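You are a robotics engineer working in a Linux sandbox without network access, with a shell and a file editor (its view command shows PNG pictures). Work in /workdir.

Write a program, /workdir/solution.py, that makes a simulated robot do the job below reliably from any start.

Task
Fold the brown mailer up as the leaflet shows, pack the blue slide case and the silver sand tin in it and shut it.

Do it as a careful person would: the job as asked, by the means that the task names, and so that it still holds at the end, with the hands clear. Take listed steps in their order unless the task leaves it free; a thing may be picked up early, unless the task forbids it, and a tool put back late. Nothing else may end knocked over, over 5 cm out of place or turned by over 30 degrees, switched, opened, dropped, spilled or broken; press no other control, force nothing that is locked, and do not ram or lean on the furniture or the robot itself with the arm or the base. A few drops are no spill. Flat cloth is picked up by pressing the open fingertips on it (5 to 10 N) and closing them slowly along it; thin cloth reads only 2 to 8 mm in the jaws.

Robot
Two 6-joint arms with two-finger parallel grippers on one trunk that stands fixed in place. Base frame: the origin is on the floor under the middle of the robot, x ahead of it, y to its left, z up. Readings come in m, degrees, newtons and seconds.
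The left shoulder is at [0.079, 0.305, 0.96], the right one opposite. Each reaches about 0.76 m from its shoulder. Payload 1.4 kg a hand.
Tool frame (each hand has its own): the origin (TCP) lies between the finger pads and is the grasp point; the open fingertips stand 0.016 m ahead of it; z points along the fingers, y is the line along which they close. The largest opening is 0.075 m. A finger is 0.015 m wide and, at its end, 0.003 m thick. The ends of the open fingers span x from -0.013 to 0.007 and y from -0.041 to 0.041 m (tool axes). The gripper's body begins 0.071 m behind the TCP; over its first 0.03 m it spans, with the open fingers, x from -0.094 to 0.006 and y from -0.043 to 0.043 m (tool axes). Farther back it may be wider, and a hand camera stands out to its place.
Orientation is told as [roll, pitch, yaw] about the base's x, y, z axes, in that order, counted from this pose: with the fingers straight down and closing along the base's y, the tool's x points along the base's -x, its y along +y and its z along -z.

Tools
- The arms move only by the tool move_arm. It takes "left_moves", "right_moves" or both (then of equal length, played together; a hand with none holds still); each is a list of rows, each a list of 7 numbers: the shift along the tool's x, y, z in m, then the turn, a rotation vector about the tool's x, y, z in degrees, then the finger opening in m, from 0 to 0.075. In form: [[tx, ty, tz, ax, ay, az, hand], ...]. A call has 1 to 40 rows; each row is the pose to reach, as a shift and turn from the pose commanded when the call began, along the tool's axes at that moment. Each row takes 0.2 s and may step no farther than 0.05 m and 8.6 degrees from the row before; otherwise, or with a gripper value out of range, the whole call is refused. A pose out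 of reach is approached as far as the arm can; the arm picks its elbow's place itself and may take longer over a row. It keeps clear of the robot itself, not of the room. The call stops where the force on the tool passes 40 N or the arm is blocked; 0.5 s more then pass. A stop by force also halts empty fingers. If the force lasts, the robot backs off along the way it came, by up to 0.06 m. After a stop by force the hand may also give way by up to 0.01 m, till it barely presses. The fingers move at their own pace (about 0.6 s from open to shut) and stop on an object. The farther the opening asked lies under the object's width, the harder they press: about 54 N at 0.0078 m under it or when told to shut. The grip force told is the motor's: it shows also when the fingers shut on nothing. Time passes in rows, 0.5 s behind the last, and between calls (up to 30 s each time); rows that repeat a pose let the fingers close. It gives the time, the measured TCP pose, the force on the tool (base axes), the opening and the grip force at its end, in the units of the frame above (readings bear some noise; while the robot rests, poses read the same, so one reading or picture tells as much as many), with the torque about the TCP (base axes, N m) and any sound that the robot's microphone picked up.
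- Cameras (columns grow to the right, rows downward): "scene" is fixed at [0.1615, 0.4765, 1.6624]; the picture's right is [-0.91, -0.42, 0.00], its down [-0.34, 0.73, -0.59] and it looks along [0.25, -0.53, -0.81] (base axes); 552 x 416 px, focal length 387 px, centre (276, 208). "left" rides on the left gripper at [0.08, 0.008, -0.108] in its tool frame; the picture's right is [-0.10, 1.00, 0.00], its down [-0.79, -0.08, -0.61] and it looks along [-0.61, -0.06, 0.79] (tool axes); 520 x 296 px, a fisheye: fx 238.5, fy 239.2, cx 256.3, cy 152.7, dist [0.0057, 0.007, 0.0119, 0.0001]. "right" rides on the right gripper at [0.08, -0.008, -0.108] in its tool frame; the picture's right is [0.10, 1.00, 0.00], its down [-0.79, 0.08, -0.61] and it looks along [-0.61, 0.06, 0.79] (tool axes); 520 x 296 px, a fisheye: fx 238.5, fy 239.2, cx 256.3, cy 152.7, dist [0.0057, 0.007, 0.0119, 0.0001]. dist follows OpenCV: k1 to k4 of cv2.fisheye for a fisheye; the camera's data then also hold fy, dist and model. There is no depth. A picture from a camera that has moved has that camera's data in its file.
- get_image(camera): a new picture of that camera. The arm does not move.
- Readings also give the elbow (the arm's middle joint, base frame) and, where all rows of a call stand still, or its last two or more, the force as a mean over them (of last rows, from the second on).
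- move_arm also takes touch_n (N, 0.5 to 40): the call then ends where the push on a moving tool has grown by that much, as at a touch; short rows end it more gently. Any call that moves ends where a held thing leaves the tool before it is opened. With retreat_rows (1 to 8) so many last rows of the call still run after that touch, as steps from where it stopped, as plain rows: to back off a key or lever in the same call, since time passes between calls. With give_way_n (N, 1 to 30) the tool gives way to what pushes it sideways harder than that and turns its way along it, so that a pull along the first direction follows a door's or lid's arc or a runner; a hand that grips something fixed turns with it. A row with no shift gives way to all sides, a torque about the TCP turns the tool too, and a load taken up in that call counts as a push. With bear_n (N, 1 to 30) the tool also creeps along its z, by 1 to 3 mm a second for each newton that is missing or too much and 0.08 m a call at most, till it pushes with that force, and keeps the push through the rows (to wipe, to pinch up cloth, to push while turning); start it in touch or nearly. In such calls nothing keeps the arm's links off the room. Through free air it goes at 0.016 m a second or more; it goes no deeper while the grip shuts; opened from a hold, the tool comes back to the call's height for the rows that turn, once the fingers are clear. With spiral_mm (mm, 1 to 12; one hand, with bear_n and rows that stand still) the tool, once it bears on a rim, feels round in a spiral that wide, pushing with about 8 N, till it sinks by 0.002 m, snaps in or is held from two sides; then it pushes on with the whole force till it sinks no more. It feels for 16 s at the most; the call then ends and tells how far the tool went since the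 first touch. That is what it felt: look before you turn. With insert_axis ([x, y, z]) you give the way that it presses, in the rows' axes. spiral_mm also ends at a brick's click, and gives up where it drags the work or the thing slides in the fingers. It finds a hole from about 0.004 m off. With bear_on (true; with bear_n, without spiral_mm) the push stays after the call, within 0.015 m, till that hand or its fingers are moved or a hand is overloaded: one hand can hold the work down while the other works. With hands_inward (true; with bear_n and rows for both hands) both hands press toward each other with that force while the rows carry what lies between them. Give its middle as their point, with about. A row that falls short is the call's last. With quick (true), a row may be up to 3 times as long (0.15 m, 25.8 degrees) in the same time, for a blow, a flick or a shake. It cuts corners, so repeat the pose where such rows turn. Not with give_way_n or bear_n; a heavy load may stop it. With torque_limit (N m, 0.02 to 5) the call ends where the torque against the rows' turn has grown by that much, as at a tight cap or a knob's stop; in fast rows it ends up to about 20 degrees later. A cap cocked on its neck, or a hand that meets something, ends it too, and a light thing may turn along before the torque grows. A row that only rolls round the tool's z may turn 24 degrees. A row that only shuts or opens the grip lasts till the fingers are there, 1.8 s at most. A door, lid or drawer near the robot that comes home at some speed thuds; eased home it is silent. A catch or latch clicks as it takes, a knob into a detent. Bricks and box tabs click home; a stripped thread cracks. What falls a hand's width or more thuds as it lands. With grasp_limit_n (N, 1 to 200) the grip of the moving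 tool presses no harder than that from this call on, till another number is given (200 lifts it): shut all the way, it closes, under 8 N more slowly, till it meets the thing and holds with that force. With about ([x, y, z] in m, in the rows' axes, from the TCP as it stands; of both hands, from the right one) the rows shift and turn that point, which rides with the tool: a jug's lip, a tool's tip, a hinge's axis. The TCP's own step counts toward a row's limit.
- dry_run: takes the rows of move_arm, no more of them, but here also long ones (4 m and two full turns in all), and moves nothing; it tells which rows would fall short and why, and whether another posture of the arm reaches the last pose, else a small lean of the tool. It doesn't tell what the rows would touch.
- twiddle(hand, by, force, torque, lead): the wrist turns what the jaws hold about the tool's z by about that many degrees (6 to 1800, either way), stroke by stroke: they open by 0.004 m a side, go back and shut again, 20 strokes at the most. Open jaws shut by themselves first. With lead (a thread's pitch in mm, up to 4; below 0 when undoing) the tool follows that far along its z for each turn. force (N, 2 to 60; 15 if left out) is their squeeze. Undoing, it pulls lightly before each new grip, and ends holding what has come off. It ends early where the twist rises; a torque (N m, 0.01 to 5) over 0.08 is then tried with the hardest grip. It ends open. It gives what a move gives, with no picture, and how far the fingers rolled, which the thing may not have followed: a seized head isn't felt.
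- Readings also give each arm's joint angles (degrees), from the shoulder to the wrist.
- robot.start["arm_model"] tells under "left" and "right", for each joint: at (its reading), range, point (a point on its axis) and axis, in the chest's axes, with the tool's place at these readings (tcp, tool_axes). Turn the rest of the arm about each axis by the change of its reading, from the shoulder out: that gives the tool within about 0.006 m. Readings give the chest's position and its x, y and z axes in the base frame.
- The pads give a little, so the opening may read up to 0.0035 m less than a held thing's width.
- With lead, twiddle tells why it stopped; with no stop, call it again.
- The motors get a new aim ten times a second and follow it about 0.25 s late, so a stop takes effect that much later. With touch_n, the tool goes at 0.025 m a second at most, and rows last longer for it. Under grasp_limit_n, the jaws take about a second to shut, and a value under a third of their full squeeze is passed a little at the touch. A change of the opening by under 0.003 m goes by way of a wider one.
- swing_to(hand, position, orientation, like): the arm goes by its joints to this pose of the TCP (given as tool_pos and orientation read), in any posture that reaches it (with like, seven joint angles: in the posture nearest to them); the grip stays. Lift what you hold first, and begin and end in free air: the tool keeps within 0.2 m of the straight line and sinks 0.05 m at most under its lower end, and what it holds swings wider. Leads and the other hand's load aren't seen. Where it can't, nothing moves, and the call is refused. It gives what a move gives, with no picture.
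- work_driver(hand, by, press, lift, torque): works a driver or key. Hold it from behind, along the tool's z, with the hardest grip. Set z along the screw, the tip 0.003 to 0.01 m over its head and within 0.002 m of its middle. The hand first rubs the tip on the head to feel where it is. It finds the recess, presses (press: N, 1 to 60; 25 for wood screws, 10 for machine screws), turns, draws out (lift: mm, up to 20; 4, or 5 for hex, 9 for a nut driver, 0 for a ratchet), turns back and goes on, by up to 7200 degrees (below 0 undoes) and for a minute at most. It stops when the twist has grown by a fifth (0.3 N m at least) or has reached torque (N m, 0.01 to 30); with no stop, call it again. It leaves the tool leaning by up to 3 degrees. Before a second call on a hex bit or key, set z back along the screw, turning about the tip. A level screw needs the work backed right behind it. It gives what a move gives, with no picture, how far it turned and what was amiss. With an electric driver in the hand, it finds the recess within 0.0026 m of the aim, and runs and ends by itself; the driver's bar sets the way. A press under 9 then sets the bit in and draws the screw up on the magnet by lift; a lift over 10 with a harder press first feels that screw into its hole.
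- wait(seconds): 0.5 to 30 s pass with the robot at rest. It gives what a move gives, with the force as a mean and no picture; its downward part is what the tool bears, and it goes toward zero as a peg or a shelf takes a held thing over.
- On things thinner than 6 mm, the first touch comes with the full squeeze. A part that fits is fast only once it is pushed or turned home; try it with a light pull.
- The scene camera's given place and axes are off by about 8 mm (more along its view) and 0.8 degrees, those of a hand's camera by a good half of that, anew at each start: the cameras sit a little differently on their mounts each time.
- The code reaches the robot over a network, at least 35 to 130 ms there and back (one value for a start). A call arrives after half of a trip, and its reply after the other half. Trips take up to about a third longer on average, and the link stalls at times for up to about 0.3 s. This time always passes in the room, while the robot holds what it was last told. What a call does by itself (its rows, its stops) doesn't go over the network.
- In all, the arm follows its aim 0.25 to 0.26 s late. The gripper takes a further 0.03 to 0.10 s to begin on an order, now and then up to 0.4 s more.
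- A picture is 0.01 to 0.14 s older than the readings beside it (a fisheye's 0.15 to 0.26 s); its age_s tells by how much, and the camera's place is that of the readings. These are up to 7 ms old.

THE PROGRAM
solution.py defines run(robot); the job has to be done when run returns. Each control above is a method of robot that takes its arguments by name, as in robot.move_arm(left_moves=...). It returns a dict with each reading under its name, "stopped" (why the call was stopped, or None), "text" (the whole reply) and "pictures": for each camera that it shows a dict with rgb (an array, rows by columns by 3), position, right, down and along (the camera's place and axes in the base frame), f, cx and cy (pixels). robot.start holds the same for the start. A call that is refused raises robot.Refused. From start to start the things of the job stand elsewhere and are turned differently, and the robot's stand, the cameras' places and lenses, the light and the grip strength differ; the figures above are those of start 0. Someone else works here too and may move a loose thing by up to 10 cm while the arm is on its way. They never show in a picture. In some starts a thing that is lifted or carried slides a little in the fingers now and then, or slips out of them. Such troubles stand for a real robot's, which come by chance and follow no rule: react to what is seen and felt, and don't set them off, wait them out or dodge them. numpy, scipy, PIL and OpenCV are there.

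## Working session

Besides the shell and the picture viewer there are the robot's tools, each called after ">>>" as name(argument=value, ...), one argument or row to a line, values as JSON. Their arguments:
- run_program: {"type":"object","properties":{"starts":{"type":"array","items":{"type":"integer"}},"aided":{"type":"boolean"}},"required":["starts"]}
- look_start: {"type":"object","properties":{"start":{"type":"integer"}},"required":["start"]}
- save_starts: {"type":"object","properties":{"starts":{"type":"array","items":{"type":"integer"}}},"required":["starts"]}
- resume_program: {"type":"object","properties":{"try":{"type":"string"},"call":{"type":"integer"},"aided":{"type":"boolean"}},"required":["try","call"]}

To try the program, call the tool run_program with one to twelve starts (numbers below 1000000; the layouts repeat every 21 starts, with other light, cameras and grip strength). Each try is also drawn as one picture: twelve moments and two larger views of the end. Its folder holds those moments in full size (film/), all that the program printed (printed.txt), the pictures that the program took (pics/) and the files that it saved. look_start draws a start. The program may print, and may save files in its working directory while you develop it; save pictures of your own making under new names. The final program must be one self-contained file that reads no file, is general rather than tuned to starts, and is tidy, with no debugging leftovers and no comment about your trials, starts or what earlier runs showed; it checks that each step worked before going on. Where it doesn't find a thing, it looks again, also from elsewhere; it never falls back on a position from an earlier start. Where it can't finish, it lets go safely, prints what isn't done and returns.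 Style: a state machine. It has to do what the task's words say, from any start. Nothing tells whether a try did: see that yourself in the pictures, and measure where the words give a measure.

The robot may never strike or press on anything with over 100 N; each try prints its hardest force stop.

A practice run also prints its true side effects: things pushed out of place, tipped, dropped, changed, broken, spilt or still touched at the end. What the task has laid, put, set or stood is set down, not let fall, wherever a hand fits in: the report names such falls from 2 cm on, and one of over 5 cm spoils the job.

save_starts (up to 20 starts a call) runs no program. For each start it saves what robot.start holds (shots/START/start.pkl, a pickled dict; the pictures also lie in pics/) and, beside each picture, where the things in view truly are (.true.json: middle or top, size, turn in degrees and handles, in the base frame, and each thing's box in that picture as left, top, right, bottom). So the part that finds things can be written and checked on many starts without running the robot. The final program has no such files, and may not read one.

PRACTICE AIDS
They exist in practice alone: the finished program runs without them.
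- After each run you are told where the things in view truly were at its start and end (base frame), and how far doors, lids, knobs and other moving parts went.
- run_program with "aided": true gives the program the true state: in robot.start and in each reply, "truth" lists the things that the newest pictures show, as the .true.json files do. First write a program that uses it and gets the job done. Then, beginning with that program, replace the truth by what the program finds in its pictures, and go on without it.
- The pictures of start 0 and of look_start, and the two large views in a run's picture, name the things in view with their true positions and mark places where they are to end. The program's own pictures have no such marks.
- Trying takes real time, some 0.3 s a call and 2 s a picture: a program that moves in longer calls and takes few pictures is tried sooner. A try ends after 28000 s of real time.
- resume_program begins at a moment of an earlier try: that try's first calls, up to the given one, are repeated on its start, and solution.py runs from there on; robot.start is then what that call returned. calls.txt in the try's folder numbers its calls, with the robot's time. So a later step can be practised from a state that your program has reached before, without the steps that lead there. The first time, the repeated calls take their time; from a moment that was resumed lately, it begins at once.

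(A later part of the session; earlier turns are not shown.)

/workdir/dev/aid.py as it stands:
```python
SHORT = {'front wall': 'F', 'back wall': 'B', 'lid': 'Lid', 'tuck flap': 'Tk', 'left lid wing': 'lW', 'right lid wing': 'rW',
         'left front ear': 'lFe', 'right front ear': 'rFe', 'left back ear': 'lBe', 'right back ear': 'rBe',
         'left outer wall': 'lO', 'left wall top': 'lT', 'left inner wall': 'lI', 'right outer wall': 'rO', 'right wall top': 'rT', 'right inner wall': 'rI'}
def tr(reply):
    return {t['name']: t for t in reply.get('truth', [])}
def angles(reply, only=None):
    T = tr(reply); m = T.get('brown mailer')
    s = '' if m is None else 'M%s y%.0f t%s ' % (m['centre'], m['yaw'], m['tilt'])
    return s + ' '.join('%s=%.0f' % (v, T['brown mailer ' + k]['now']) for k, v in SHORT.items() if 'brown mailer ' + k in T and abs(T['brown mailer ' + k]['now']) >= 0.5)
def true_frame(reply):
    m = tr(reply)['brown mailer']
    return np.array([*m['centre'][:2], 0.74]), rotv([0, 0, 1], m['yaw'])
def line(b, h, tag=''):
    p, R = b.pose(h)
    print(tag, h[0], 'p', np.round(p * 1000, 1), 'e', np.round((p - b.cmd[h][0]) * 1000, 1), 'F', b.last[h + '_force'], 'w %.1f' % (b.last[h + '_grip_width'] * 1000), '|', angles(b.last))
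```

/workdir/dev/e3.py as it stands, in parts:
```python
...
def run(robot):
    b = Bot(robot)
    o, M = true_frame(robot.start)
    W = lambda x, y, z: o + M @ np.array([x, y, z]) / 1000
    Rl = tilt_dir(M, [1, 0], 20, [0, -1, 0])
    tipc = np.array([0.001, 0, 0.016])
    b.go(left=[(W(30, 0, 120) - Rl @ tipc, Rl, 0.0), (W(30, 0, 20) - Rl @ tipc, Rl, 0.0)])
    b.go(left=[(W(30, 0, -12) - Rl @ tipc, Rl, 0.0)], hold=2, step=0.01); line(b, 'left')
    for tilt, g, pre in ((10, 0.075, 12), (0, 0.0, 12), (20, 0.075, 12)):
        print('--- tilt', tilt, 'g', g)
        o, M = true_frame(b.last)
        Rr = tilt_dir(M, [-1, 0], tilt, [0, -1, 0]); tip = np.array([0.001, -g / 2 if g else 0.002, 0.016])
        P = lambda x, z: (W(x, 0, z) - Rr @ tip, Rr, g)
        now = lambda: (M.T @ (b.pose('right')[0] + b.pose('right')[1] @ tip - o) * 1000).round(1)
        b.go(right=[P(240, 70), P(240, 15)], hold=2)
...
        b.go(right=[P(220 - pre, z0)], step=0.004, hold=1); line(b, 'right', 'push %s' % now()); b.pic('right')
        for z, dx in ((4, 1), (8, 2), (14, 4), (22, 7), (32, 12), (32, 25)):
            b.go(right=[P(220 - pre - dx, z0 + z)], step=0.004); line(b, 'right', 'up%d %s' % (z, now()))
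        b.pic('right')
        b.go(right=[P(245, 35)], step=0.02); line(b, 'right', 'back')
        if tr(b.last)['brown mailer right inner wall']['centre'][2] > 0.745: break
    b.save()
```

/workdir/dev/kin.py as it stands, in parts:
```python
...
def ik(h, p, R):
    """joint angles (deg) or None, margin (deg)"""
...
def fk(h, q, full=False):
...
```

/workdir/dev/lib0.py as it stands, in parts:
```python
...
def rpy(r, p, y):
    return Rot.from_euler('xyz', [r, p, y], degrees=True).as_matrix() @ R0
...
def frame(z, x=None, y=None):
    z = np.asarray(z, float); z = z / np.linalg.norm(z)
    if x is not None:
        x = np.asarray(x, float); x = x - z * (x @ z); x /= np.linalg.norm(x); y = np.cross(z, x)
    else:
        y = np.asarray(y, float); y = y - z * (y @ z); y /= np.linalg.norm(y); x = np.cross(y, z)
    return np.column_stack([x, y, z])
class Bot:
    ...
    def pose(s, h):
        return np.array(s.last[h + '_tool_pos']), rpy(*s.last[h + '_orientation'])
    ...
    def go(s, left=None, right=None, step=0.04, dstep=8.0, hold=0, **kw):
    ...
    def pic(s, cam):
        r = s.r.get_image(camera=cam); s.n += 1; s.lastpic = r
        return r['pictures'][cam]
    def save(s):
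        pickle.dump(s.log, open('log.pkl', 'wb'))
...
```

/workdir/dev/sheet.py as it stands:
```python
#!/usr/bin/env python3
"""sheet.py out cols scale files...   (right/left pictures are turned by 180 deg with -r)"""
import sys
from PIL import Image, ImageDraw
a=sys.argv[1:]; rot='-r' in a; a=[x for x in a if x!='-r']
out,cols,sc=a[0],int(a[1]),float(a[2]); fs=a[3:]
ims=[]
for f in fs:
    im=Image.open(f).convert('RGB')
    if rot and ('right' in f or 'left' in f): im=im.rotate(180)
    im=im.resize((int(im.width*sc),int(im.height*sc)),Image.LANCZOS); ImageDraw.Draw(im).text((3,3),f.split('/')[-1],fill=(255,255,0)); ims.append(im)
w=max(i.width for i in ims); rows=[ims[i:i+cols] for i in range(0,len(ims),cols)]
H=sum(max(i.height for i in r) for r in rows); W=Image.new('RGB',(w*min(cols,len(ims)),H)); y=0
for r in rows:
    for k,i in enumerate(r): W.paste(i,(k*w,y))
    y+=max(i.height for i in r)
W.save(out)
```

>>> run_program(
  starts=[14],
  aided=true,
)

```text
start 14: the program ran to its end; ended at 47 s after 38 calls; force stops 0; side effects: sample mailer is still touched; picture: runs/010_start14/film.png
truly, at the start (base frame, m): brown mailer middle [0.417, -0.004, 0.741], turned -84.0 degrees; blue slide case middle [0.497, 0.274, 0.749], turned 174.0 degrees; brown mailer inside top [0.421, -0.004, 0.743], turned -84.0 degrees; silver sand tin middle [0.624, -0.222, 0.749], turned -44.0 degrees; brown mailer right inner wall middle [0.437, -0.192, 0.741], turned to 0.0 degrees (shut 90.0, open 0.0); brown mailer left inner wall middle [0.397, 0.184, 0.741], turned to 0.0 degrees (shut 90.0, open 0.0); brown mailer right wall top middle [0.434, -0.158, 0.741], turned to 0.0 degrees (shut 90.0, open 0.0); brown mailer left wall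 top middle [0.4, 0.15, 0.741], turned to 0.0 degrees (shut 90.0, open 0.0); brown mailer right front ear middle [0.345, -0.122, 0.741], turned to -0.0 degrees (shut 90.0, open 0.0)
truly, at the end (base frame, m): brown mailer middle [0.416, -0.005, 0.741], turned -84.0 degrees; blue slide case middle [0.497, 0.274, 0.749], turned 174.0 degrees; brown mailer inside top [0.42, -0.005, 0.743], turned -84.0 degrees; silver sand tin middle [0.624, -0.222, 0.749], turned -44.0 degrees; brown mailer right inner wall middle [0.437, -0.193, 0.742], turned to -0.0 degrees (shut 90.0, open 0.0); brown mailer back wall middle [0.501, 0.004, 0.742], turned to 0.0 degrees (shut 90.0, open 0.0); brown mailer right wall top middle [0.433, -0.159, 0.742], turned to -0.0 degrees (shut 90.0, open 0.0); brown mailer front wall middle [0.332, -0.015, 0.742], turned to 0.0 degrees (shut 90.0, open 0.0); brown mailer right outer wall middle [0.429, -0.125, 0.742], turned to 0.0 degrees (shut 90.0, open 0.0); brown mailer right back ear middle [0.512, -0.104, 0.742], turned to 0.0 degrees (shut 90.0, open 0.0); brown mailer right front ear middle [0.344, -0.123, 0.742], turned to 0.0 degrees (shut 90.0, open 0.0); brown mailer left outer wall middle [0.403, 0.114, 0.742], turned to 0.0 degrees (shut 90.0, open 0.0); brown mailer left back ear middle [0.488, 0.112, 0.742], turned to 0.0 degrees (shut 90.0, open 0.0); brown mailer left front ear middle [0.321, 0.094, 0.742], turned to 0.0 degrees (shut 90.0, open 0.0); brown mailer lid middle [0.585, 0.013, 0.742], turned to -0.0 degrees (shut 90.0, open 0.0); brown mailer left wall top middle [0.4, 0.149, 0.742], turned to -0.0 degrees (shut 90.0, open 0.0)
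truly, parts that move: brown mailer right inner wall turns from 90 (shut) to 0 (open) degrees: 0 at the start, 0 to 0 on the way, -0 at the end; brown mailer left inner wall turns from 90 (shut) to 0 (open) degrees: 0 at the start, 0 to 0 on the way, 0 at the end; brown mailer right wall top turns from 90 (shut) to 0 (open) degrees: 0 at the start, 0 to 0 on the way, -0 at the end; brown mailer left wall top turns from 90 (shut) to 0 (open) degrees: 0 at the start, 0 to 0 on the way, -0 at the end; brown mailer right front ear turns from 90 (shut) to 0 (open) degrees: -0 at the start, -0 to -0 on the way, 0 at the end; brown mailer back wall turns from 90 (shut) to 0 (open) degrees: -0 at the start, -0 to -0 on the way, 0 at the end; brown mailer front wall turns from 90 (shut) to 0 (open) degrees: 0 at the start, 0 to 0 on the way, 0 at the end; brown mailer right outer wall turns from 90 (shut) to 0 (open) degrees: -0 at the start, -0 to -0 on the way, 0 at the end
1. ] F [-3.1, -1.4, -0.5] w 75.2 | M[0.416, -0.005, 0.741] y-84 t0 
back r p [ 440.2 -214.1  798.5] e [ 0.2 -0.5  1.2] F [1.6, 0.1, 0.7] w 75.2 | M[0.416, -0.005, 0.741] y-84 t0 
--- tilt 0 g 0.0
STOPPED stopped in row 3 (right hand): the force on the tool changed by as muc []
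touch [239.4   0.2  13.7]
push [208.2   1.3  14.7] r p [ 440.2 -213.9  770.7] e [ 1.3 -0.2  1. ] F [0.0, -0.7, 1.5] w 0.2 | M[0.416, -0.005, 0.741] y-84 t0 
up4 [206.8   0.9  17.1] r p [ 439.7 -212.5  773.1] e [ 0.9  0.3 -0.6] F [5.4, 0.4, -2.2] w 0.2 | M[0.416, -0.005, 0.741] y-84 t0 
up8 [206.5   0.6  20.7] r p [ 439.4 -212.2  776.7] e [ 0.7 -0.4 -1. ] F [2.4, 0.3, -1.3] w 0.2 | M[0.416, -0.005, 0.741] y-84 t0 
up14 [204.2   0.2  26.8] r p [ 438.8 -210.   782.8] e [ 0.3 -0.2 -0.9] F [-5.1, -0.9, 0.8] w 0.2 | M[0.416, -0.005, 0.741] y-84 t0 
up22 [201.    0.3  35.1] r p [ 438.5 -206.8  791.1] e [ 0.3 -0.  -0.6] F [-0.2, 0.1, -1.1] w 0.2 | M[0.416, -0.005, 0.741] y-84 t0 
up32 [195.9   0.2  44.5] r p [ 437.9 -201.7  800.5] e [ 0.2  0.1 -1.2] F [0.7, 0.1, -2.4] w 0.2 | M[0.416, -0.005, 0.741] y-84 t0 
up32 [182.8   0.4  46.4] r p [ 436.7 -188.7  802.4] e [0.4 0.2 0.7] F [-3.3, -1.9, -0.3] w 0.2 | M[0.416, -0.005, 0.741] y-84 t0 
back r p [ 443.5 -250.6  791.3] e [ 0.7 -0.1  0.3] F [0.3, -0.1, 1.5] w 0.2 | M[0.416, -0.005, 0.741] y-84 t0 
--- tilt 20 g 0.075
STOPPED stopped in row 3 (right hand): the force on the tool changed by as muc []
touch [240.    1.2  13.5]
push [208.6   0.1  13.7] r p [ 435.7 -182.7  781.5] e [ 0.1 -0.5  0.1] F [7.1, 0.3, -2.2] w 75.0 | M[0.416, -0.005, 0.741] y-84 t0 
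up4 [208.    0.2  16.6] r p [ 435.7 -182.1  784.4] e [ 0.2 -0.9 -1. ] F [0.7, -0.5, -0.9] w 75.0 | M[0.416, -0.005, 0.741] y-84 t0 
up8 [206.6   0.4  20.5] r p [ 435.8 -180.7  788.3] e [ 0.4 -0.5 -1.1] F [-0.1, -0.9, -1.8] w 75.0 | M[0.416, -0.005, 0.741] y-84 t0 
up14 [204.8   0.2  26.1] r p [ 435.4 -178.9  793.9] e [ 0.2 -0.7 -1.5] F [-0.7, 0.0, -1.3] w 75.0 | M[0.416, -0.005, 0.741] y-84 t0 
up22 [201.9   0.1  34.6] r p [ 435.  -176.   802.4] e [ 0.1 -0.8 -1. ] F [1.0, -0.4, -2.5] w 75.0 | M[0.416, -0.005, 0.741] y-84 t0 
up32 [196.3   0.4  44.6] r p [ 434.7 -170.4  812.4] e [ 0.3 -0.2 -1. ] F [1.8, -0.3, -1.6] w 75.0 | M[0.416, -0.005, 0.741] y-84 t0 
up32 [182.9   0.1  45.7] r p [ 433.  -157.2  813.6] e [-0.   0.1  0.2] F [2.6, -0.2, 0.0] w 75.0 | M[0.416, -0.005, 0.741] y-84 t0 
back r p [ 440.3 -219.6  803.3] e [ 0.8 -0.6  0.4] F [-4.1, -0.3, 0.5] w 75.0 | M[0.416, -0.005, 0.741] y-84 t0
```

```bash
cd /workdir/dev && python3 - <<'E'
s=open('e3.py').read()
a=s.index("        b.go(right=[P(240, -10)]"); c=s.index("        b.go(right=[P(220 - pre, z0)]")
s=s[:a]+'''        for z in (6, 2, -2, -6, -10, -14):
            b.go(right=[P(240, z)], step=0.004)
            if now()[2] - z > 2.5: break
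        x0, y0, z0 = now(); print('touch', z, now(), b.last['right_force'])
        b.go(right=[P(240, z0 + 0.5)], step=0.004); line(b, 'right', 'hover %s' % now())
'''+s[c:]
open('e3.py','w').write(s)
E
cat lib0.py kin.py cam.py aid.py e3.py > ../solution.py
```

```text
(no output)
```

>>> run_program(
  starts=[14],
  aided=true,
)

```text
start 14: the program ran to its end; ended at 57 s after 49 calls; force stops 0; side effects: sample mailer is still touched; picture: runs/011_start14/film.png
truly, at the start (base frame, m): brown mailer middle [0.417, -0.004, 0.741], turned -84.0 degrees; blue slide case middle [0.497, 0.274, 0.749], turned 174.0 degrees; brown mailer inside top [0.421, -0.004, 0.743], turned -84.0 degrees; silver sand tin middle [0.624, -0.222, 0.749], turned -44.0 degrees; brown mailer right inner wall middle [0.437, -0.192, 0.741], turned to 0.0 degrees (shut 90.0, open 0.0); brown mailer left inner wall middle [0.397, 0.184, 0.741], turned to 0.0 degrees (shut 90.0, open 0.0); brown mailer right wall top middle [0.434, -0.158, 0.741], turned to 0.0 degrees (shut 90.0, open 0.0); brown mailer left wall top middle [0.4, 0.15, 0.741], turned to 0.0 degrees (shut 90.0, open 0.0); brown mailer right front ear middle [0.345, -0.122, 0.741], turned to -0.0 degrees (shut 90.0, open 0.0)
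truly, at the end (base frame, m): brown mailer middle [0.417, -0.005, 0.741], turned -84.0 degrees; blue slide case middle [0.497, 0.274, 0.749], turned 174.0 degrees; brown mailer inside top [0.421, -0.005, 0.743], turned -84.0 degrees; silver sand tin middle [0.624, -0.222, 0.749], turned -44.0 degrees; brown mailer right inner wall middle [0.437, -0.193, 0.745], turned to 2.8 degrees (shut 90.0, open 0.0); brown mailer back wall middle [0.502, 0.004, 0.741], turned to 0.0 degrees (shut 90.0, open 0.0); brown mailer right wall top middle [0.434, -0.159, 0.742], turned to 2.7 degrees (shut 90.0, open 0.0); brown mailer front wall middle [0.332, -0.015, 0.741], turned to 0.0 degrees (shut 90.0, open 0.0); brown mailer right outer wall middle [0.43, -0.125, 0.741], turned to 0.0 degrees (shut 90.0, open 0.0); brown mailer right back ear middle [0.512, -0.105, 0.742], turned to 0.0 degrees (shut 90.0, open 0.0); brown mailer right front ear middle [0.345, -0.123, 0.742], turned to 0.0 degrees (shut 90.0, open 0.0); brown mailer left outer wall middle [0.404, 0.114, 0.742], turned to 0.0 degrees (shut 90.0, open 0.0); brown mailer left back ear middle [0.489, 0.112, 0.742], turned to 0.0 degrees (shut 90.0, open 0.0); brown mailer left front ear middle [0.322, 0.094, 0.742], turned to 0.0 degrees (shut 90.0, open 0.0); brown mailer lid middle [0.585, 0.013, 0.742], turned to -0.0 degrees (shut 90.0, open 0.0); brown mailer left wall top middle [0.4, 0.149, 0.742], turned to -0.0 degrees (shut 90.0, open 0.0)
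truly, parts that move: brown mailer right inner wall turns from 90 (shut) to 0 (open) degrees: 0 at the start, 0 to 16.2 on the way, 2.8 at the end; brown mailer left inner wall turns from 90 (shut) to 0 (open) degrees: 0 at the start, 0 to 0 on the way, 0 at the end; brown mailer right wall top turns from 90 (shut) to 0 (open) degrees: 0 at the start, 0 to 16.2 on the way, 2.7 at the end; brown mailer left wall top turns from 90 (shut) to 0 (open) degrees: 0 at the start, 0 to 0 on the way, -0 at the end; brown mailer right front ear turns from 90 (shut) to 0 (open) degrees: -0 at the start, -0 to -0 on the way, 0 at the end; brown mailer back wall turns from 90 (shut) to 0 (open) degrees: -0 at the start, -0 to -0 on the way, 0 at the end; brown mailer front wall turns from 90 (shut) to 0 (open) degrees: 0 at the start, 0 to 0 on the way, 0 at the end; brown mailer right outer wall turns from 90 (shut) to 0 (open) degrees: -0 at the start, -0 to 6.2 on the way, 0 at the end
] y-84 t0 rT=1 rI=1
push [214.5  -0.3  -0.5] r p [ 440.3 -219.8  755.5] e [ 0.4 -6.1  1.1] F [-3.8, -2.7, 1.8] w 0.0 | M[0.417, -0.005, 0.741] y-84 t0 rT=1 rI=1
up4 [214.3  -0.2   1.2] r p [ 440.4 -219.6  757.2] e [ 0.6 -6.8 -1.2] F [0.6, -2.4, -0.9] w 0.0 | M[0.417, -0.005, 0.741] y-84 t0 rT=1 rI=1
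up8 [213.8  -0.3   4.9] r p [ 440.2 -219.   761. ] e [ 0.5 -7.2 -1.4] F [0.9, -3.0, -2.3] w 0.0 | M[0.417, -0.005, 0.741] y-84 t0 rO=1 rT=2 rI=2
up14 [212.9  -0.3  11.4] r p [ 440.1 -218.1  767.5] e [ 0.6 -8.3 -0.9] F [1.0, -3.2, -2.0] w 0.0 | M[0.417, -0.005, 0.741] y-84 t0 rO=2 rT=4 rI=4
up22 [211.1  -0.2  19.3] r p [ 440.  -216.2  775.4] e [ 0.8 -9.4 -1. ] F [3.5, -3.2, -0.9] w 0.0 | M[0.417, -0.005, 0.741] y-84 t0 rO=3 rT=7 rI=6
up32 [208.3  -0.4  28.8] r p [ 439.6 -213.3  784.9] e [  0.9 -11.5  -1.5] F [1.4, -4.7, -0.4] w 0.0 | M[0.417, -0.005, 0.741] y-84 t0 rO=5 rT=9 rI=8
up32 [202.6  -0.5  31.5] r p [ 438.8 -207.1  787.6] e [  1.5 -18.2   1.2] F [-2.5, -7.2, 3.0] w 0.0 | M[0.417, -0.005, 0.741] y-84 t0 rT=16 rI=16
back r p [ 443.6 -251.3  790. ] e [-0.2 -0.8 -1. ] F [3.5, 0.6, -1.2] w 0.0 | M[0.417, -0.005, 0.741] y-84 t0 rT=2 rI=2
--- tilt 20 g 0.075
touch -2 [240.5   0.4   0.8] [0.0, 0.3, 4.5]
hover [240.4   0.4   1.8] r p [ 440.5 -214.2  769.5] e [ 0.5 -0.2  0.3] F [0.5, 0.3, 1.5] w 74.8 | M[0.417, -0.005, 0.741] y-84 t0 rT=2 rI=2
push [217.3   0.1   1.1] r p [ 437.4 -190.3  767.7] e [ 0.8 -8.1 -1. ] F [-3.9, -3.9, 2.7] w 74.9 | M[0.417, -0.005, 0.741] y-84 t0 rT=2 rI=2
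up4 [213.1   0.1   2.8] r p [ 437.  -186.5  769.9] e [ 0.5 -5.3 -2.8] F [2.9, -2.6, 0.4] w 74.9 | M[0.417, -0.005, 0.741] y-84 t0 rT=2 rI=2
up8 [212.6  -0.2   6.8] r p [ 436.7 -186.   773.9] e [ 0.3 -5.8 -2.8] F [2.4, -2.7, -1.7] w 74.9 | M[0.417, -0.005, 0.741] y-84 t0 rO=1 rT=3 rI=3
up14 [212.1  -0.2  13. ] r p [ 436.7 -185.4  779.9] e [ 0.5 -7.2 -2.8] F [-5.5, -3.6, 0.3] w 74.9 | M[0.417, -0.005, 0.741] y-84 t0 rO=2 rT=5 rI=4
up22 [210.3  -0.3  20.6] r p [ 436.3 -183.5  787.3] e [ 0.4 -8.3 -3.4] F [-3.2, -5.0, -1.0] w 74.9 | M[0.417, -0.005, 0.741] y-84 t0 rO=4 rT=6 rI=6
up32 [206.8  -0.1  30.6] r p [ 436.1 -179.8  797.2] e [ 0.7 -9.6 -3.5] F [-0.1, -4.1, -1.1] w 74.9 | M[0.417, -0.005, 0.741] y-84 t0 rO=5 rT=10 rI=10
up32 [202.3  -0.3  31.5] r p [ 435.2 -174.5  797. ] e [  1.2 -17.2  -3.7] F [4.0, -5.9, 1.2] w 74.9 | M[0.417, -0.005, 0.741] y-84 t0 rT=16 rI=16
back r p [ 440.8 -220.3  802.8] e [ 0.3 -1.3 -0.1] F [-2.0, -0.2, 0.9] w 74.8 | M[0.417, -0.005, 0.741] y-84 t0 rT=3 rI=3
```

```bash
cd /workdir/dev
cat >> kin.py <<'E'
def jac(h, q):
    p, R = fk(h, q); J = np.zeros((6, 6))
    for i in range(6):
        d = np.array(q, float); d[i] += 0.01
        p2, R2 = fk(h, d); J[:3, i] = p2 - p; J[3:, i] = Rot.from_matrix(R2 @ R.T).as_rotvec()
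    return J / np.radians(0.01)
E
python3 - <<'E'
from off import *
D=[];T=[]
for r in ('009_start14','010_start14','011_start14'):
    for rep,cmd in pickle.load(open(f'../runs/{r}/log.pkl','rb')):
        if rep['stopped']: continue
        for h in ('left','right'):
            qc,_=ik(h,*cmd[h]); qm,_=ik(h,np.array(rep[h+'_tool_pos']),rpy(*rep[h+'_orientation']))
            J=jac(h,qm); D.append(np.radians(qm-qc)); T.append(J.T@np.r_[rep[h+'_force'],rep[h+'_moment']])
D=np.array(D);T=np.array(T)
for i in range(6):
    k=D[:,i]@T[:,i]/(D[:,i]@D[:,i]); print(i+1,'k %.1f'%k,'res %.2f'%np.std(T[:,i]-k*D[:,i]),'range',np.degrees(np.abs(D[:,i]).max()).round(1),np.abs(T[:,i]).max().round(2))
L=pickle.load(open('../runs/010_start14/log.pkl','rb'))
for rep,cmd in L[4:16]:
    h='right'; qc,_=ik(h,*cmd[h]); qm,_=ik(h,np.array(rep[h+'_tool_pos']),rpy(*rep[h+'_orientation'])); print((qm-qc).round(2),(jac(h,qm).T@np.r_[rep[h+'_force'],rep[h+'_moment']]).round(2),rep['time'])
E
```

```text
1 k 177.6 res 0.86 range 0.7 3.02
2 k 221.2 res 3.05 range 1.8 9.53
3 k 176.3 res 1.54 range 0.9 4.3
4 k 12.5 res 0.46 range 5.8 1.98
5 k 10.5 res 0.26 range 4.6 1.15
6 k 11.1 res 0.05 range 1.5 0.31
[ 0.11  0.12 -0.46  0.5   0.28 -0.1 ] [ 0.3   0.06  0.11  0.08 -0.08  0.01] 12.5
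[ 0.06  0.34 -0.52  0.44  0.27 -0.15] [-0.39  0.53  0.09 -0.25  0.19 -0.06] 13.5
[ 0.02  0.31 -0.47  0.42  0.27 -0.19] [ 0.23  0.76  1.01  0.5  -0.03 -0.05] 14.5
[ 0.08  0.27 -0.29  0.27  0.27 -0.13] [-0.1   0.74  0.31 -0.14  0.13 -0.07] 15.4
[ 0.03  0.09 -0.16  0.22  0.18 -0.18] [-0.41  0.21  0.18  0.07  0.19 -0.01] 16.6
[-0.03  0.42 -0.71  0.56  0.16 -0.24] [-0.52  0.8   0.29 -0.23  0.32 -0.11] 17.8
[ 0.07  0.14 -0.52  0.54  0.17 -0.14] [-0.03  0.68  1.21  0.76  0.08 -0.08] 19.1
[ 0.03  0.06 -0.42  0.55  0.29  0.13] [-0.16 -0.47 -0.64 -0.31  0.03  0.07] 20.5
[ 0.04  0.01 -0.54  0.53 -0.2  -0.06] [ 0.04 -0.56 -0.31  0.01 -0.01 -0.01] 22.3
[ 0.   -2.75 -1.06  3.9  -0.2  -0.1 ] [ 0.26  0.02 -0.11 -0.13 -0.11  0.02] 23.5
[-0.12  0.01 -0.31  0.18 -0.19 -0.22] [-0.25 -0.51 -0.19  0.12  0.05 -0.05] 25.9
[-0.05  0.23 -0.28  0.03 -0.2  -0.25] [-0.29 -0.23 -1.61 -1.42  0.1  -0.04] 26.9
```

```bash
cd /workdir/dev; cat >> kin.py <<'E'
STIFF = np.array([180.0, 220.0, 180.0, 11.0, 10.5, 11.0])
def loaded(h, p, R, F, at):
    """command that leaves the tool at (p, R) while its point `at` pushes with F"""
    q, _ = ik(h, p, R); F = np.asarray(F, float)
    return fk(h, q + np.degrees(jac(h, q).T @ np.r_[F, np.cross(R @ at, F)] / STIFF))
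def felt(b, h, at):
    """force that the tool's point `at` exerts, from the joints' lag"""
    p, R = b.pose(h); q, _ = ik(h, p, R); qc, _ = ik(h, *b.cmd[h]); J = jac(h, q)
    A = (J[:3] + np.cross(J[3:].T, R @ at).T).T
    w = np.array([1, 1, 1, 8, 8, 8.0])
    return np.linalg.lstsq(A * w[:, None], STIFF * np.radians(qc - q) * w, rcond=None)[0]
E
cat > e4.py <<'E'
def tilt_dir(M, d, tilt, xdir):
    d = np.array([d[0], d[1], 0.0]); t = np.radians(tilt)
    return M @ frame(d * np.sin(t) - np.array([0, 0, np.cos(t)]), x=xdir)
def run(robot):
    b = Bot(robot)
    o, M = true_frame(robot.start)
    W = lambda x, y, z: o + M @ np.array([x, y, z]) / 1000
    Rl = tilt_dir(M, [1, 0], 40, [0, -1, 0])
    tipc = np.array([0.001, 0, 0.016])
    b.go(left=[(W(-10, -5, 120) - Rl @ tipc, Rl, 0.0), (W(-10, -5, 15) - Rl @ tipc, Rl, 0.0)])
    b.go(left=[(W(-10, -5, -2) - Rl @ tipc, Rl, 0.0)], step=0.005); print(felt(b, 'left', tipc))
    for F in (8, 20):
        p = b.pose('left')[0]; b.go(left=[loaded('left', p, Rl, [0, 0, -F], tipc)], step=0.005); line(b, 'left', str(felt(b, 'left', tipc)))
    b.pic('left')
    o, M = true_frame(b.last); g = 0.075
    Rr = tilt_dir(M, [0, 1], 12, [1, 0, 0]); tip = np.array([0.001, g / 2, 0.016])
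    def P(y, z, F=(0, 0), g=g):
        return (*loaded('right', W(40, y, z) - Rr @ tip, Rr, M @ [0, F[0], F[1]], tip), g)
    now = lambda: (M.T @ (b.pose('right')[0] + b.pose('right')[1] @ tip - o) * 1000).round(1)
    say = lambda t: print(t, now(), (M.T @ felt(b, 'right', tip)).round(1), angles(b.last))
    b.go(right=[P(-127, 90), P(-127, 12)], hold=1)
    for z in (6, 2, -2, -6, -10, -14):
        b.go(right=[P(-127, z)], step=0.004)
        if now()[2] - z > 2.5: break
    z0 = now()[2]; say('touch')
    b.go(right=[P(-127, z0 + 0.5)], step=0.004)
    b.go(right=[P(-114, z0), P(-114, z0, (4, 0))], step=0.004); say('push'); y0 = now()[1]; b.pic('right')
    for a in (10, 20, 35, 50, 65):
        t = np.radians(a); u = np.array([-np.cos(t), np.sin(t)]); v = np.array([np.sin(t), np.cos(t)])
        b.go(right=[P(y0 + 63 + 63 * u[0], z0 + 63 * u[1], -6 * u + v * min(2.5, a / 8))], step=0.004); say('a%d' % a)
    b.pic('right')
    b.go(right=[P(-120, 70)], step=0.01); say('off')
    g = 0.0; Rr = tilt_dir(M, [0, 1], 25, [1, 0, 0]); tip = np.array([0.001, -0.002, 0.016])
    b.go(right=[P(-135, 60, g=0.0), P(-135, 12, g=0.0)], step=0.02); say('low')
    def arc(a, f=2.5):
        t = np.radians(a); u = np.array([-np.cos(t), np.sin(t)]); v = np.array([np.sin(t), np.cos(t)]); c = np.array([y0 + 63, z0 + 1]) + 45 * u - 1.5 * v
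        return P(c[0], c[1], f * v, g=0.0)
    a0 = 20
    for a1, hold in ((90, 0), (110, 0), (125, 0), (125, 10), (125, 0)):
        b.go(right=[arc(a, 0 if a == a0 else 2.5) for a in range(a0, a1 + 1, 5)], step=0.01); say('to%d' % a1)
        if hold: b.last = robot.wait(seconds=hold); say('held')
        b.pic('right')
        b.go(right=[arc(a, 0) for a in range(a1, a1 - 61, -10)], step=0.02); say('released'); a0 = a1 - 60
    b.last = robot.wait(seconds=20); say('later'); b.pic('scene')
    b.save()
E
cat lib0.py kin.py cam.py aid.py e4.py > ../solution.py
```

```text
(no output)
```

>>> run_program(
  starts=[14],
  aided=true,
)

```text
start 14: the program ran to its end; ended at 91 s after 39 calls; force stops 0; side effects: sample mailer is still touched; picture: runs/012_start14/film.png
truly, at the start (base frame, m): brown mailer middle [0.417, -0.004, 0.741], turned -84.0 degrees; blue slide case middle [0.497, 0.274, 0.749], turned 174.0 degrees; brown mailer inside top [0.421, -0.004, 0.743], turned -84.0 degrees; silver sand tin middle [0.624, -0.222, 0.749], turned -44.0 degrees; brown mailer right inner wall middle [0.437, -0.192, 0.741], turned to 0.0 degrees (shut 90.0, open 0.0); brown mailer left inner wall middle [0.397, 0.184, 0.741], turned to 0.0 degrees (shut 90.0, open 0.0); brown mailer right wall top middle [0.434, -0.158, 0.741], turned to 0.0 degrees (shut 90.0, open 0.0); brown mailer left wall top middle [0.4, 0.15, 0.741], turned to 0.0 degrees (shut 90.0, open 0.0); brown mailer right front ear middle [0.345, -0.122, 0.741], turned to -0.0 degrees (shut 90.0, open 0.0)
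truly, at the end (base frame, m): brown mailer middle [0.419, -0.009, 0.741], turned -84.0 degrees; blue slide case middle [0.497, 0.274, 0.749], turned 174.0 degrees; brown mailer inside top [0.423, -0.008, 0.743], turned -84.0 degrees; silver sand tin middle [0.624, -0.222, 0.749], turned -44.0 degrees; brown mailer front wall middle [0.334, -0.018, 0.742], turned to 0.8 degrees (shut 90.0, open 0.0); brown mailer right front ear middle [0.347, -0.126, 0.742], turned to -0.0 degrees (shut 90.0, open 0.0); brown mailer back wall middle [0.504, 0.001, 0.741], turned to 0.0 degrees (shut 90.0, open 0.0); brown mailer left outer wall middle [0.405, 0.11, 0.742], turned to 0.0 degrees (shut 90.0, open 0.0); brown mailer right outer wall middle [0.432, -0.128, 0.742], turned to 0.0 degrees (shut 90.0, open 0.0); brown mailer left back ear middle [0.49, 0.108, 0.742], turned to 0.0 degrees (shut 90.0, open 0.0); brown mailer left front ear middle [0.323, 0.09, 0.742], turned to 0.0 degrees (shut 90.0, open 0.0); brown mailer left wall top middle [0.402, 0.145, 0.742], turned to -0.0 degrees (shut 90.0, open 0.0); brown mailer right wall top middle [0.435, -0.163, 0.742], turned to -0.0 degrees (shut 90.0, open 0.0); brown mailer right back ear middle [0.514, -0.108, 0.742], turned to 0.0 degrees (shut 90.0, open 0.0); brown mailer left inner wall middle [0.398, 0.179, 0.742], turned to -0.0 degrees (shut 90.0, open 0.0); brown mailer right inner wall middle [0.439, -0.197, 0.742], turned to -0.0 degrees (shut 90.0, open 0.0)
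truly, parts that move: brown mailer right inner wall turns from 90 (shut) to 0 (open) degrees: 0 at the start, 0 to 0 on the way, -0 at the end; brown mailer left inner wall turns from 90 (shut) to 0 (open) degrees: 0 at the start, 0 to 0 on the way, -0 at the end; brown mailer right wall top turns from 90 (shut) to 0 (open) degrees: 0 at the start, 0 to 0 on the way, -0 at the end; brown mailer left wall top turns from 90 (shut) to 0 (open) degrees: 0 at the start, 0 to 0 on the way, -0 at the end; brown mailer right front ear turns from 90 (shut) to 0 (open) degrees: -0 at the start, -0 to -0 on the way, -0 at the end; brown mailer front wall turns from 90 (shut) to 0 (open) degrees: 0 at the start, 0 to 0.9 on the way, 0.8 at the end; brown mailer back wall turns from 90 (shut) to 0 (open) degrees: -0 at the start, -0 to -0 on the way, 0 at the end; brown mailer left outer wall turns from 90 (shut) to 0 (open) degrees: -0 at the start, -0 to -0 on the way, 0 at the end
[ 0.435  -2.3186 -5.3   ]
[ 0.0605  1.1395 -7.275 ] l p [411.   11.7 758.6] e [  4.9 -15.3  18.3] F [3.6, 0.8, 12.8] w 0.1 | M[0.419, -0.009, 0.741] y-84 t0 
[  0.365    2.2961 -16.7452] l p [406.7  15.2 752.1] e [ 11.7 -38.   38.8] F [0.5, 0.0, 27.9] w 0.1 | M[0.419, -0.009, 0.741] y-84 t0 
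touch [  39.7 -127.2   -1.1] [ 0.7  1.1 -7.7] M[0.419, -0.009, 0.741] y-84 t0 
push [  41.3 -119.3    0.7] [ 0.4  5.6 -3.5] M[0.419, -0.009, 0.741] y-84 t0 
a10 [ 31.8 -87.5  14.7] [-0.2  0.6  0.8] M[0.419, -0.009, 0.741] y-84 t0 F=1
a20 [ 29.  -79.3  26. ] [-0.1 -0.2  1.7] M[0.419, -0.009, 0.741] y-84 t0 F=1
a35 [ 29.1 -72.8  39.2] [-0.1 -0.3  1.4] M[0.419, -0.009, 0.741] y-84 t0 F=1
a50 [ 30.6 -65.4  49.2] [-0.1 -0.7  1.2] M[0.419, -0.009, 0.741] y-84 t0 F=1
a65 [ 31.7 -57.4  56. ] [ 0.  -0.4  0.4] M[0.419, -0.009, 0.741] y-84 t0 F=1
off [  40.6 -118.4   68.9] [-0.3 -0.5  1.8] M[0.419, -0.009, 0.741] y-84 t0 F=1
low [  39.9 -134.    12.7] [-0.   0.5 -0.6] M[0.419, -0.009, 0.741] y-84 t0 F=1
to90 [ 37.7 -46.9  50.4] [-0.2 -0.6  0.4] M[0.419, -0.009, 0.741] y-84 t0 F=1
released [ 40.3 -95.2  21.2] [-0.1 -0.4  0.5] M[0.419, -0.009, 0.741] y-84 t0 F=1
to110 [ 37.4 -33.6  47. ] [ 0.1 -0.  -0.6] M[0.419, -0.009, 0.741] y-84 t0 F=1
released [ 39.7 -86.2  33.2] [ 0.  -0.3  0.4] M[0.419, -0.009, 0.741] y-84 t0 F=1
to125 [ 38.5 -26.   39.4] [-0.  -0.5  0.1] M[0.419, -0.009, 0.741] y-84 t0 F=1
released [ 40.5 -76.3  38. ] [-0.8 -1.9  3.5] M[0.419, -0.009, 0.741] y-84 t0 F=1
to125 [ 37.6 -25.4  40.2] [ 0.1  0.1 -0.6] M[0.419, -0.009, 0.741] y-84 t0 F=1
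held [ 37.6 -25.2  40.2] [ 0.1  0.1 -0.4] M[0.419, -0.009, 0.741] y-84 t0 F=1
released [ 40.2 -76.3  38.6] [-0.5 -1.4  2.5] M[0.419, -0.009, 0.741] y-84 t0 F=1
to125 [ 37.9 -25.8  40.6] [ 0.1  0.5 -1.4] M[0.419, -0.009, 0.741] y-84 t0 F=1
released [ 40.2 -76.8  39.6] [-0.  -0.2  0.6] M[0.419, -0.009, 0.741] y-84 t0 F=1
later [ 40.2 -76.9  39.8] [0.  0.  0.2] M[0.419, -0.009, 0.741] y-84 t0 F=1
```

```bash
cd /workdir/dev && python3 - <<'E'
s=open('e4.py').read()
a=s.index("    for F in (8, 20):"); c=s.index("    g = 0.0; Rr = tilt_dir(M, [0, 1], 25")
s=s[:a]+'''    p = b.pose('left')[0]; b.go(left=[loaded('left', p, Rl, [0, 0, -14], tipc)], step=0.01)
    def P(y, z, F=(0, 0), g=None):
        return (*loaded('right', W(40, y, z) - Rr @ tip, Rr, M @ [0, F[0], F[1]], tip), G if g is None else g)
    now = lambda: (M.T @ (b.pose('right')[0] + b.pose('right')[1] @ tip - o) * 1000).round(1)
    say = lambda t: print(t, now(), (M.T @ felt(b, 'right', tip)).round(1), angles(b.last)[30:])
    for tilt, G, pre in ((0, 0.0, 5), (0, 0.02, 5), (10, 0.075, 4)):
        print('---', tilt, G, pre)
        o, M = true_frame(b.last)
        Rr = tilt_dir(M, [0, 1], tilt, [1, 0, 0]); tip = np.array([0.001, G / 2 if G > 0.05 else -G / 2 - 0.002, 0.016])
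        b.go(right=[P(-126, 70), P(-126, 12)], hold=1)
        for z in (6, 3, 0, -3, -6, -9):
            b.go(right=[P(-126, z)], step=0.004)
            if now()[2] - z > 2.0: break
        z0 = now()[2]; say('touch')
        b.go(right=[P(-126, z0, (0, -1))], step=0.004)
        b.go(right=[P(-116, z0, (1, -1)), P(-116, z0, (pre, -1))], step=0.004); say('push'); y0 = now()[1]
        b.go(right=[P(y0, z0, (pre, 0))], step=0.004); say('unload'); y0 = now()[1]
        for a in (2, 5, 8, 12, 18, 25, 35, 50, 65):
            t = np.radians(a); u = np.array([-np.cos(t), np.sin(t)]); v = np.array([np.sin(t), np.cos(t)])
            b.go(right=[P(y0 + 63 + 63 * u[0], z0 + 63 * u[1], -pre * u + v * min(2.0, a / 10))], step=0.004); say('a%d' % a)
            if a > 4 and tr(b.last)['brown mailer front wall']['now'] < a / 3: break
        b.go(right=[P(-120, 70)], step=0.01); say('off')
        if tr(b.last)['brown mailer front wall']['now'] > 15: break
    else: return
'''+s[c:]
open('e4.py','w').write(s)
E
cat lib0.py kin.py cam.py aid.py e4.py > ../solution.py
```

```text
(no output)
```

>>> run_program(
  starts=[14],
  aided=true,
)

```text
start 14: the program ran to its end; ended at 91 s after 40 calls; force stops 0; side effects: sample mailer is still touched; picture: runs/013_start14/film.png
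truly, at the start (base frame, m): brown mailer middle [0.417, -0.004, 0.741], turned -84.0 degrees; blue slide case middle [0.497, 0.274, 0.749], turned 174.0 degrees; brown mailer inside top [0.421, -0.004, 0.743], turned -84.0 degrees; silver sand tin middle [0.624, -0.222, 0.749], turned -44.0 degrees; brown mailer right inner wall middle [0.437, -0.192, 0.741], turned to 0.0 degrees (shut 90.0, open 0.0); brown mailer left inner wall middle [0.397, 0.184, 0.741], turned to 0.0 degrees (shut 90.0, open 0.0); brown mailer right wall top middle [0.434, -0.158, 0.741], turned to 0.0 degrees (shut 90.0, open 0.0); brown mailer left wall top middle [0.4, 0.15, 0.741], turned to 0.0 degrees (shut 90.0, open 0.0); brown mailer right front ear middle [0.345, -0.122, 0.741], turned to -0.0 degrees (shut 90.0, open 0.0)
truly, at the end (base frame, m): brown mailer middle [0.422, -0.009, 0.741], turned -82.0 degrees; blue slide case middle [0.497, 0.274, 0.749], turned 174.0 degrees; brown mailer inside top [0.426, -0.008, 0.743], turned -82.0 degrees; silver sand tin middle [0.624, -0.222, 0.749], turned -44.0 degrees; brown mailer front wall middle [0.359, -0.018, 0.771], turned to 72.7 degrees (shut 90.0, open 0.0); brown mailer right front ear middle [0.375, -0.125, 0.77], turned to 0.0 degrees (shut 90.0, open 0.0); brown mailer back wall middle [0.507, 0.003, 0.742], turned to 0.0 degrees (shut 90.0, open 0.0); brown mailer left outer wall middle [0.405, 0.11, 0.742], turned to 0.7 degrees (shut 90.0, open 0.0); brown mailer left front ear middle [0.344, 0.09, 0.77], turned to 0.0 degrees (shut 90.0, open 0.0); brown mailer left back ear middle [0.49, 0.111, 0.742], turned to 0.0 degrees (shut 90.0, open 0.0); brown mailer right outer wall middle [0.439, -0.128, 0.742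], turned to 0.2 degrees (shut 90.0, open 0.0); brown mailer left wall top middle [0.4, 0.145, 0.742], turned to -0.1 degrees (shut 90.0, open 0.0); brown mailer right wall top middle [0.443, -0.162, 0.742], turned to -0.1 degrees (shut 90.0, open 0.0); brown mailer right back ear middle [0.52, -0.105, 0.742], turned to 0.2 degrees (shut 90.0, open 0.0); brown mailer left inner wall middle [0.396, 0.178, 0.743], turned to -0.1 degrees (shut 90.0, open 0.0); brown mailer lid middle [0.59, 0.015, 0.742], turned to -0.0 degrees (shut 90.0, open 0.0)
truly, parts that move: brown mailer right inner wall turns from 90 (shut) to 0 (open) degrees: 0 at the start, 0 to 0 on the way, -0 at the end; brown mailer left inner wall turns from 90 (shut) to 0 (open) degrees: 0 at the start, -0.1 to 0 on the way, -0.1 at the end; brown mailer right wall top turns from 90 (shut) to 0 (open) degrees: 0 at the start, -0.1 to 0 on the way, -0.1 at the end; brown mailer left wall top turns from 90 (shut) to 0 (open) degrees: 0 at the start, -0.1 to 0 on the way, -0.1 at the end; brown mailer right front ear turns from 90 (shut) to 0 (open) degrees: -0 at the start, -0 to -0 on the way, 0 at the end; brown mailer front wall turns from 90 (shut) to 0 (open) degrees: 0 at the start, 0 to 123.4 on the way, 72.7 at the end; brown mailer back wall turns from 90 (shut) to 0 (open) degrees: -0 at the start, -0 to -0 on the way, 0 at the end; brown mailer left outer wall turns from 90 (shut) to 0 (open) degrees: -0 at the start, -0 to 0.8 on the way, 0.7 at the end
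[ 0.435  -2.3186 -5.3   ]
--- 0 0.0 5
touch [  39.2 -125.4   -0.9] [ 0.5  0.4 -3.1] 0 
push [  40.9 -119.5   -0.2] [ 0.2  5.9 -2.3] 0 
unload [  40.7 -119.6    0.2] [ 0.2  5.5 -1.4] 0 
a2 [  40.6 -119.3    0.9] [-0.1  5.2  0.8] 0 
a5 [  40.6 -119.1    3.7] [-0.1  5.   1.4] 0 F=3
a8 [  40.7 -118.6    6.6] [-0.2  5.   2. ] 0 F=5
a12 [  40.7 -117.8   11.1] [-0.2  5.1  1.8] 0 F=10
a18 [  41.3 -115.7   17.4] [-0.4  5.3  2.2]  F=16
a25 [  41.5 -113.2   24.6] [-0.6  5.4  1.6]  F=23
a35 [  41.8 -108.5   33.2] [-0.7  5.2  1.7]  F=32
a50 [ 42.2 -98.2  45.7] [-0.5  4.8 -0.3]  F=47
a65 [ 42.2 -85.1  55.2] [-0.4  4.3 -2.3]  F=62
off [  40.3 -118.6   69.3] [-0.4 -0.2  1.3]  F=27
low [  39.9 -134.7   12.1] [-0.1  0.  -0. ]  F=27
to90 [ 42.  -60.4  44.5] [-0.1  3.2 -0.6] 0 F=81 lO=1
released [ 41.4 -97.9  20.2] [-0.3  0.   0.8] 0 F=42 lO=1
to110 [ 40.5 -44.6  42.9] [ 0.1  3.4 -2.2] 0 F=102 lO=1
released [ 40.9 -87.5  32.4] [-0.4 -0.5  1.4] 0 F=55 lO=1
to125 [ 40.4 -32.4  38.4] [ 0.3  2.6 -2.5] 0 F=121 lO=1
released [ 40.3 -77.5  39. ] [-0.2 -0.5  1.6] 0 F=66 lO=1
to125 [ 39.4 -30.5  38.9] [-0.   1.7 -1.8] 0 F=123 lO=1
held [ 39.4 -29.9  39. ] [-0.   1.7 -1.6] 0 F=123 lO=1
released [ 39.9 -77.   39.3] [-0.3 -0.5  1.4] 0 F=73 lO=1
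to125 [ 38.  -29.   40.4] [ 0.4  2.2 -2.9] 0 F=123 lO=1
released [ 41.  -77.3  38.5] [-0.4 -1.3  2.7] 0 F=73 lO=1
later [ 40.6 -77.   39. ] [-0.3 -1.   2. ] 0 F=73 lO=1
```

```bash
cd /workdir
cd runs/013_start14/pics; python3 /workdir/dev/sheet.py /workdir/pics/a.png 2 1.5 -r $(ls *_right.png | sed -n '2p;4p')
```

```text
(no output)
```

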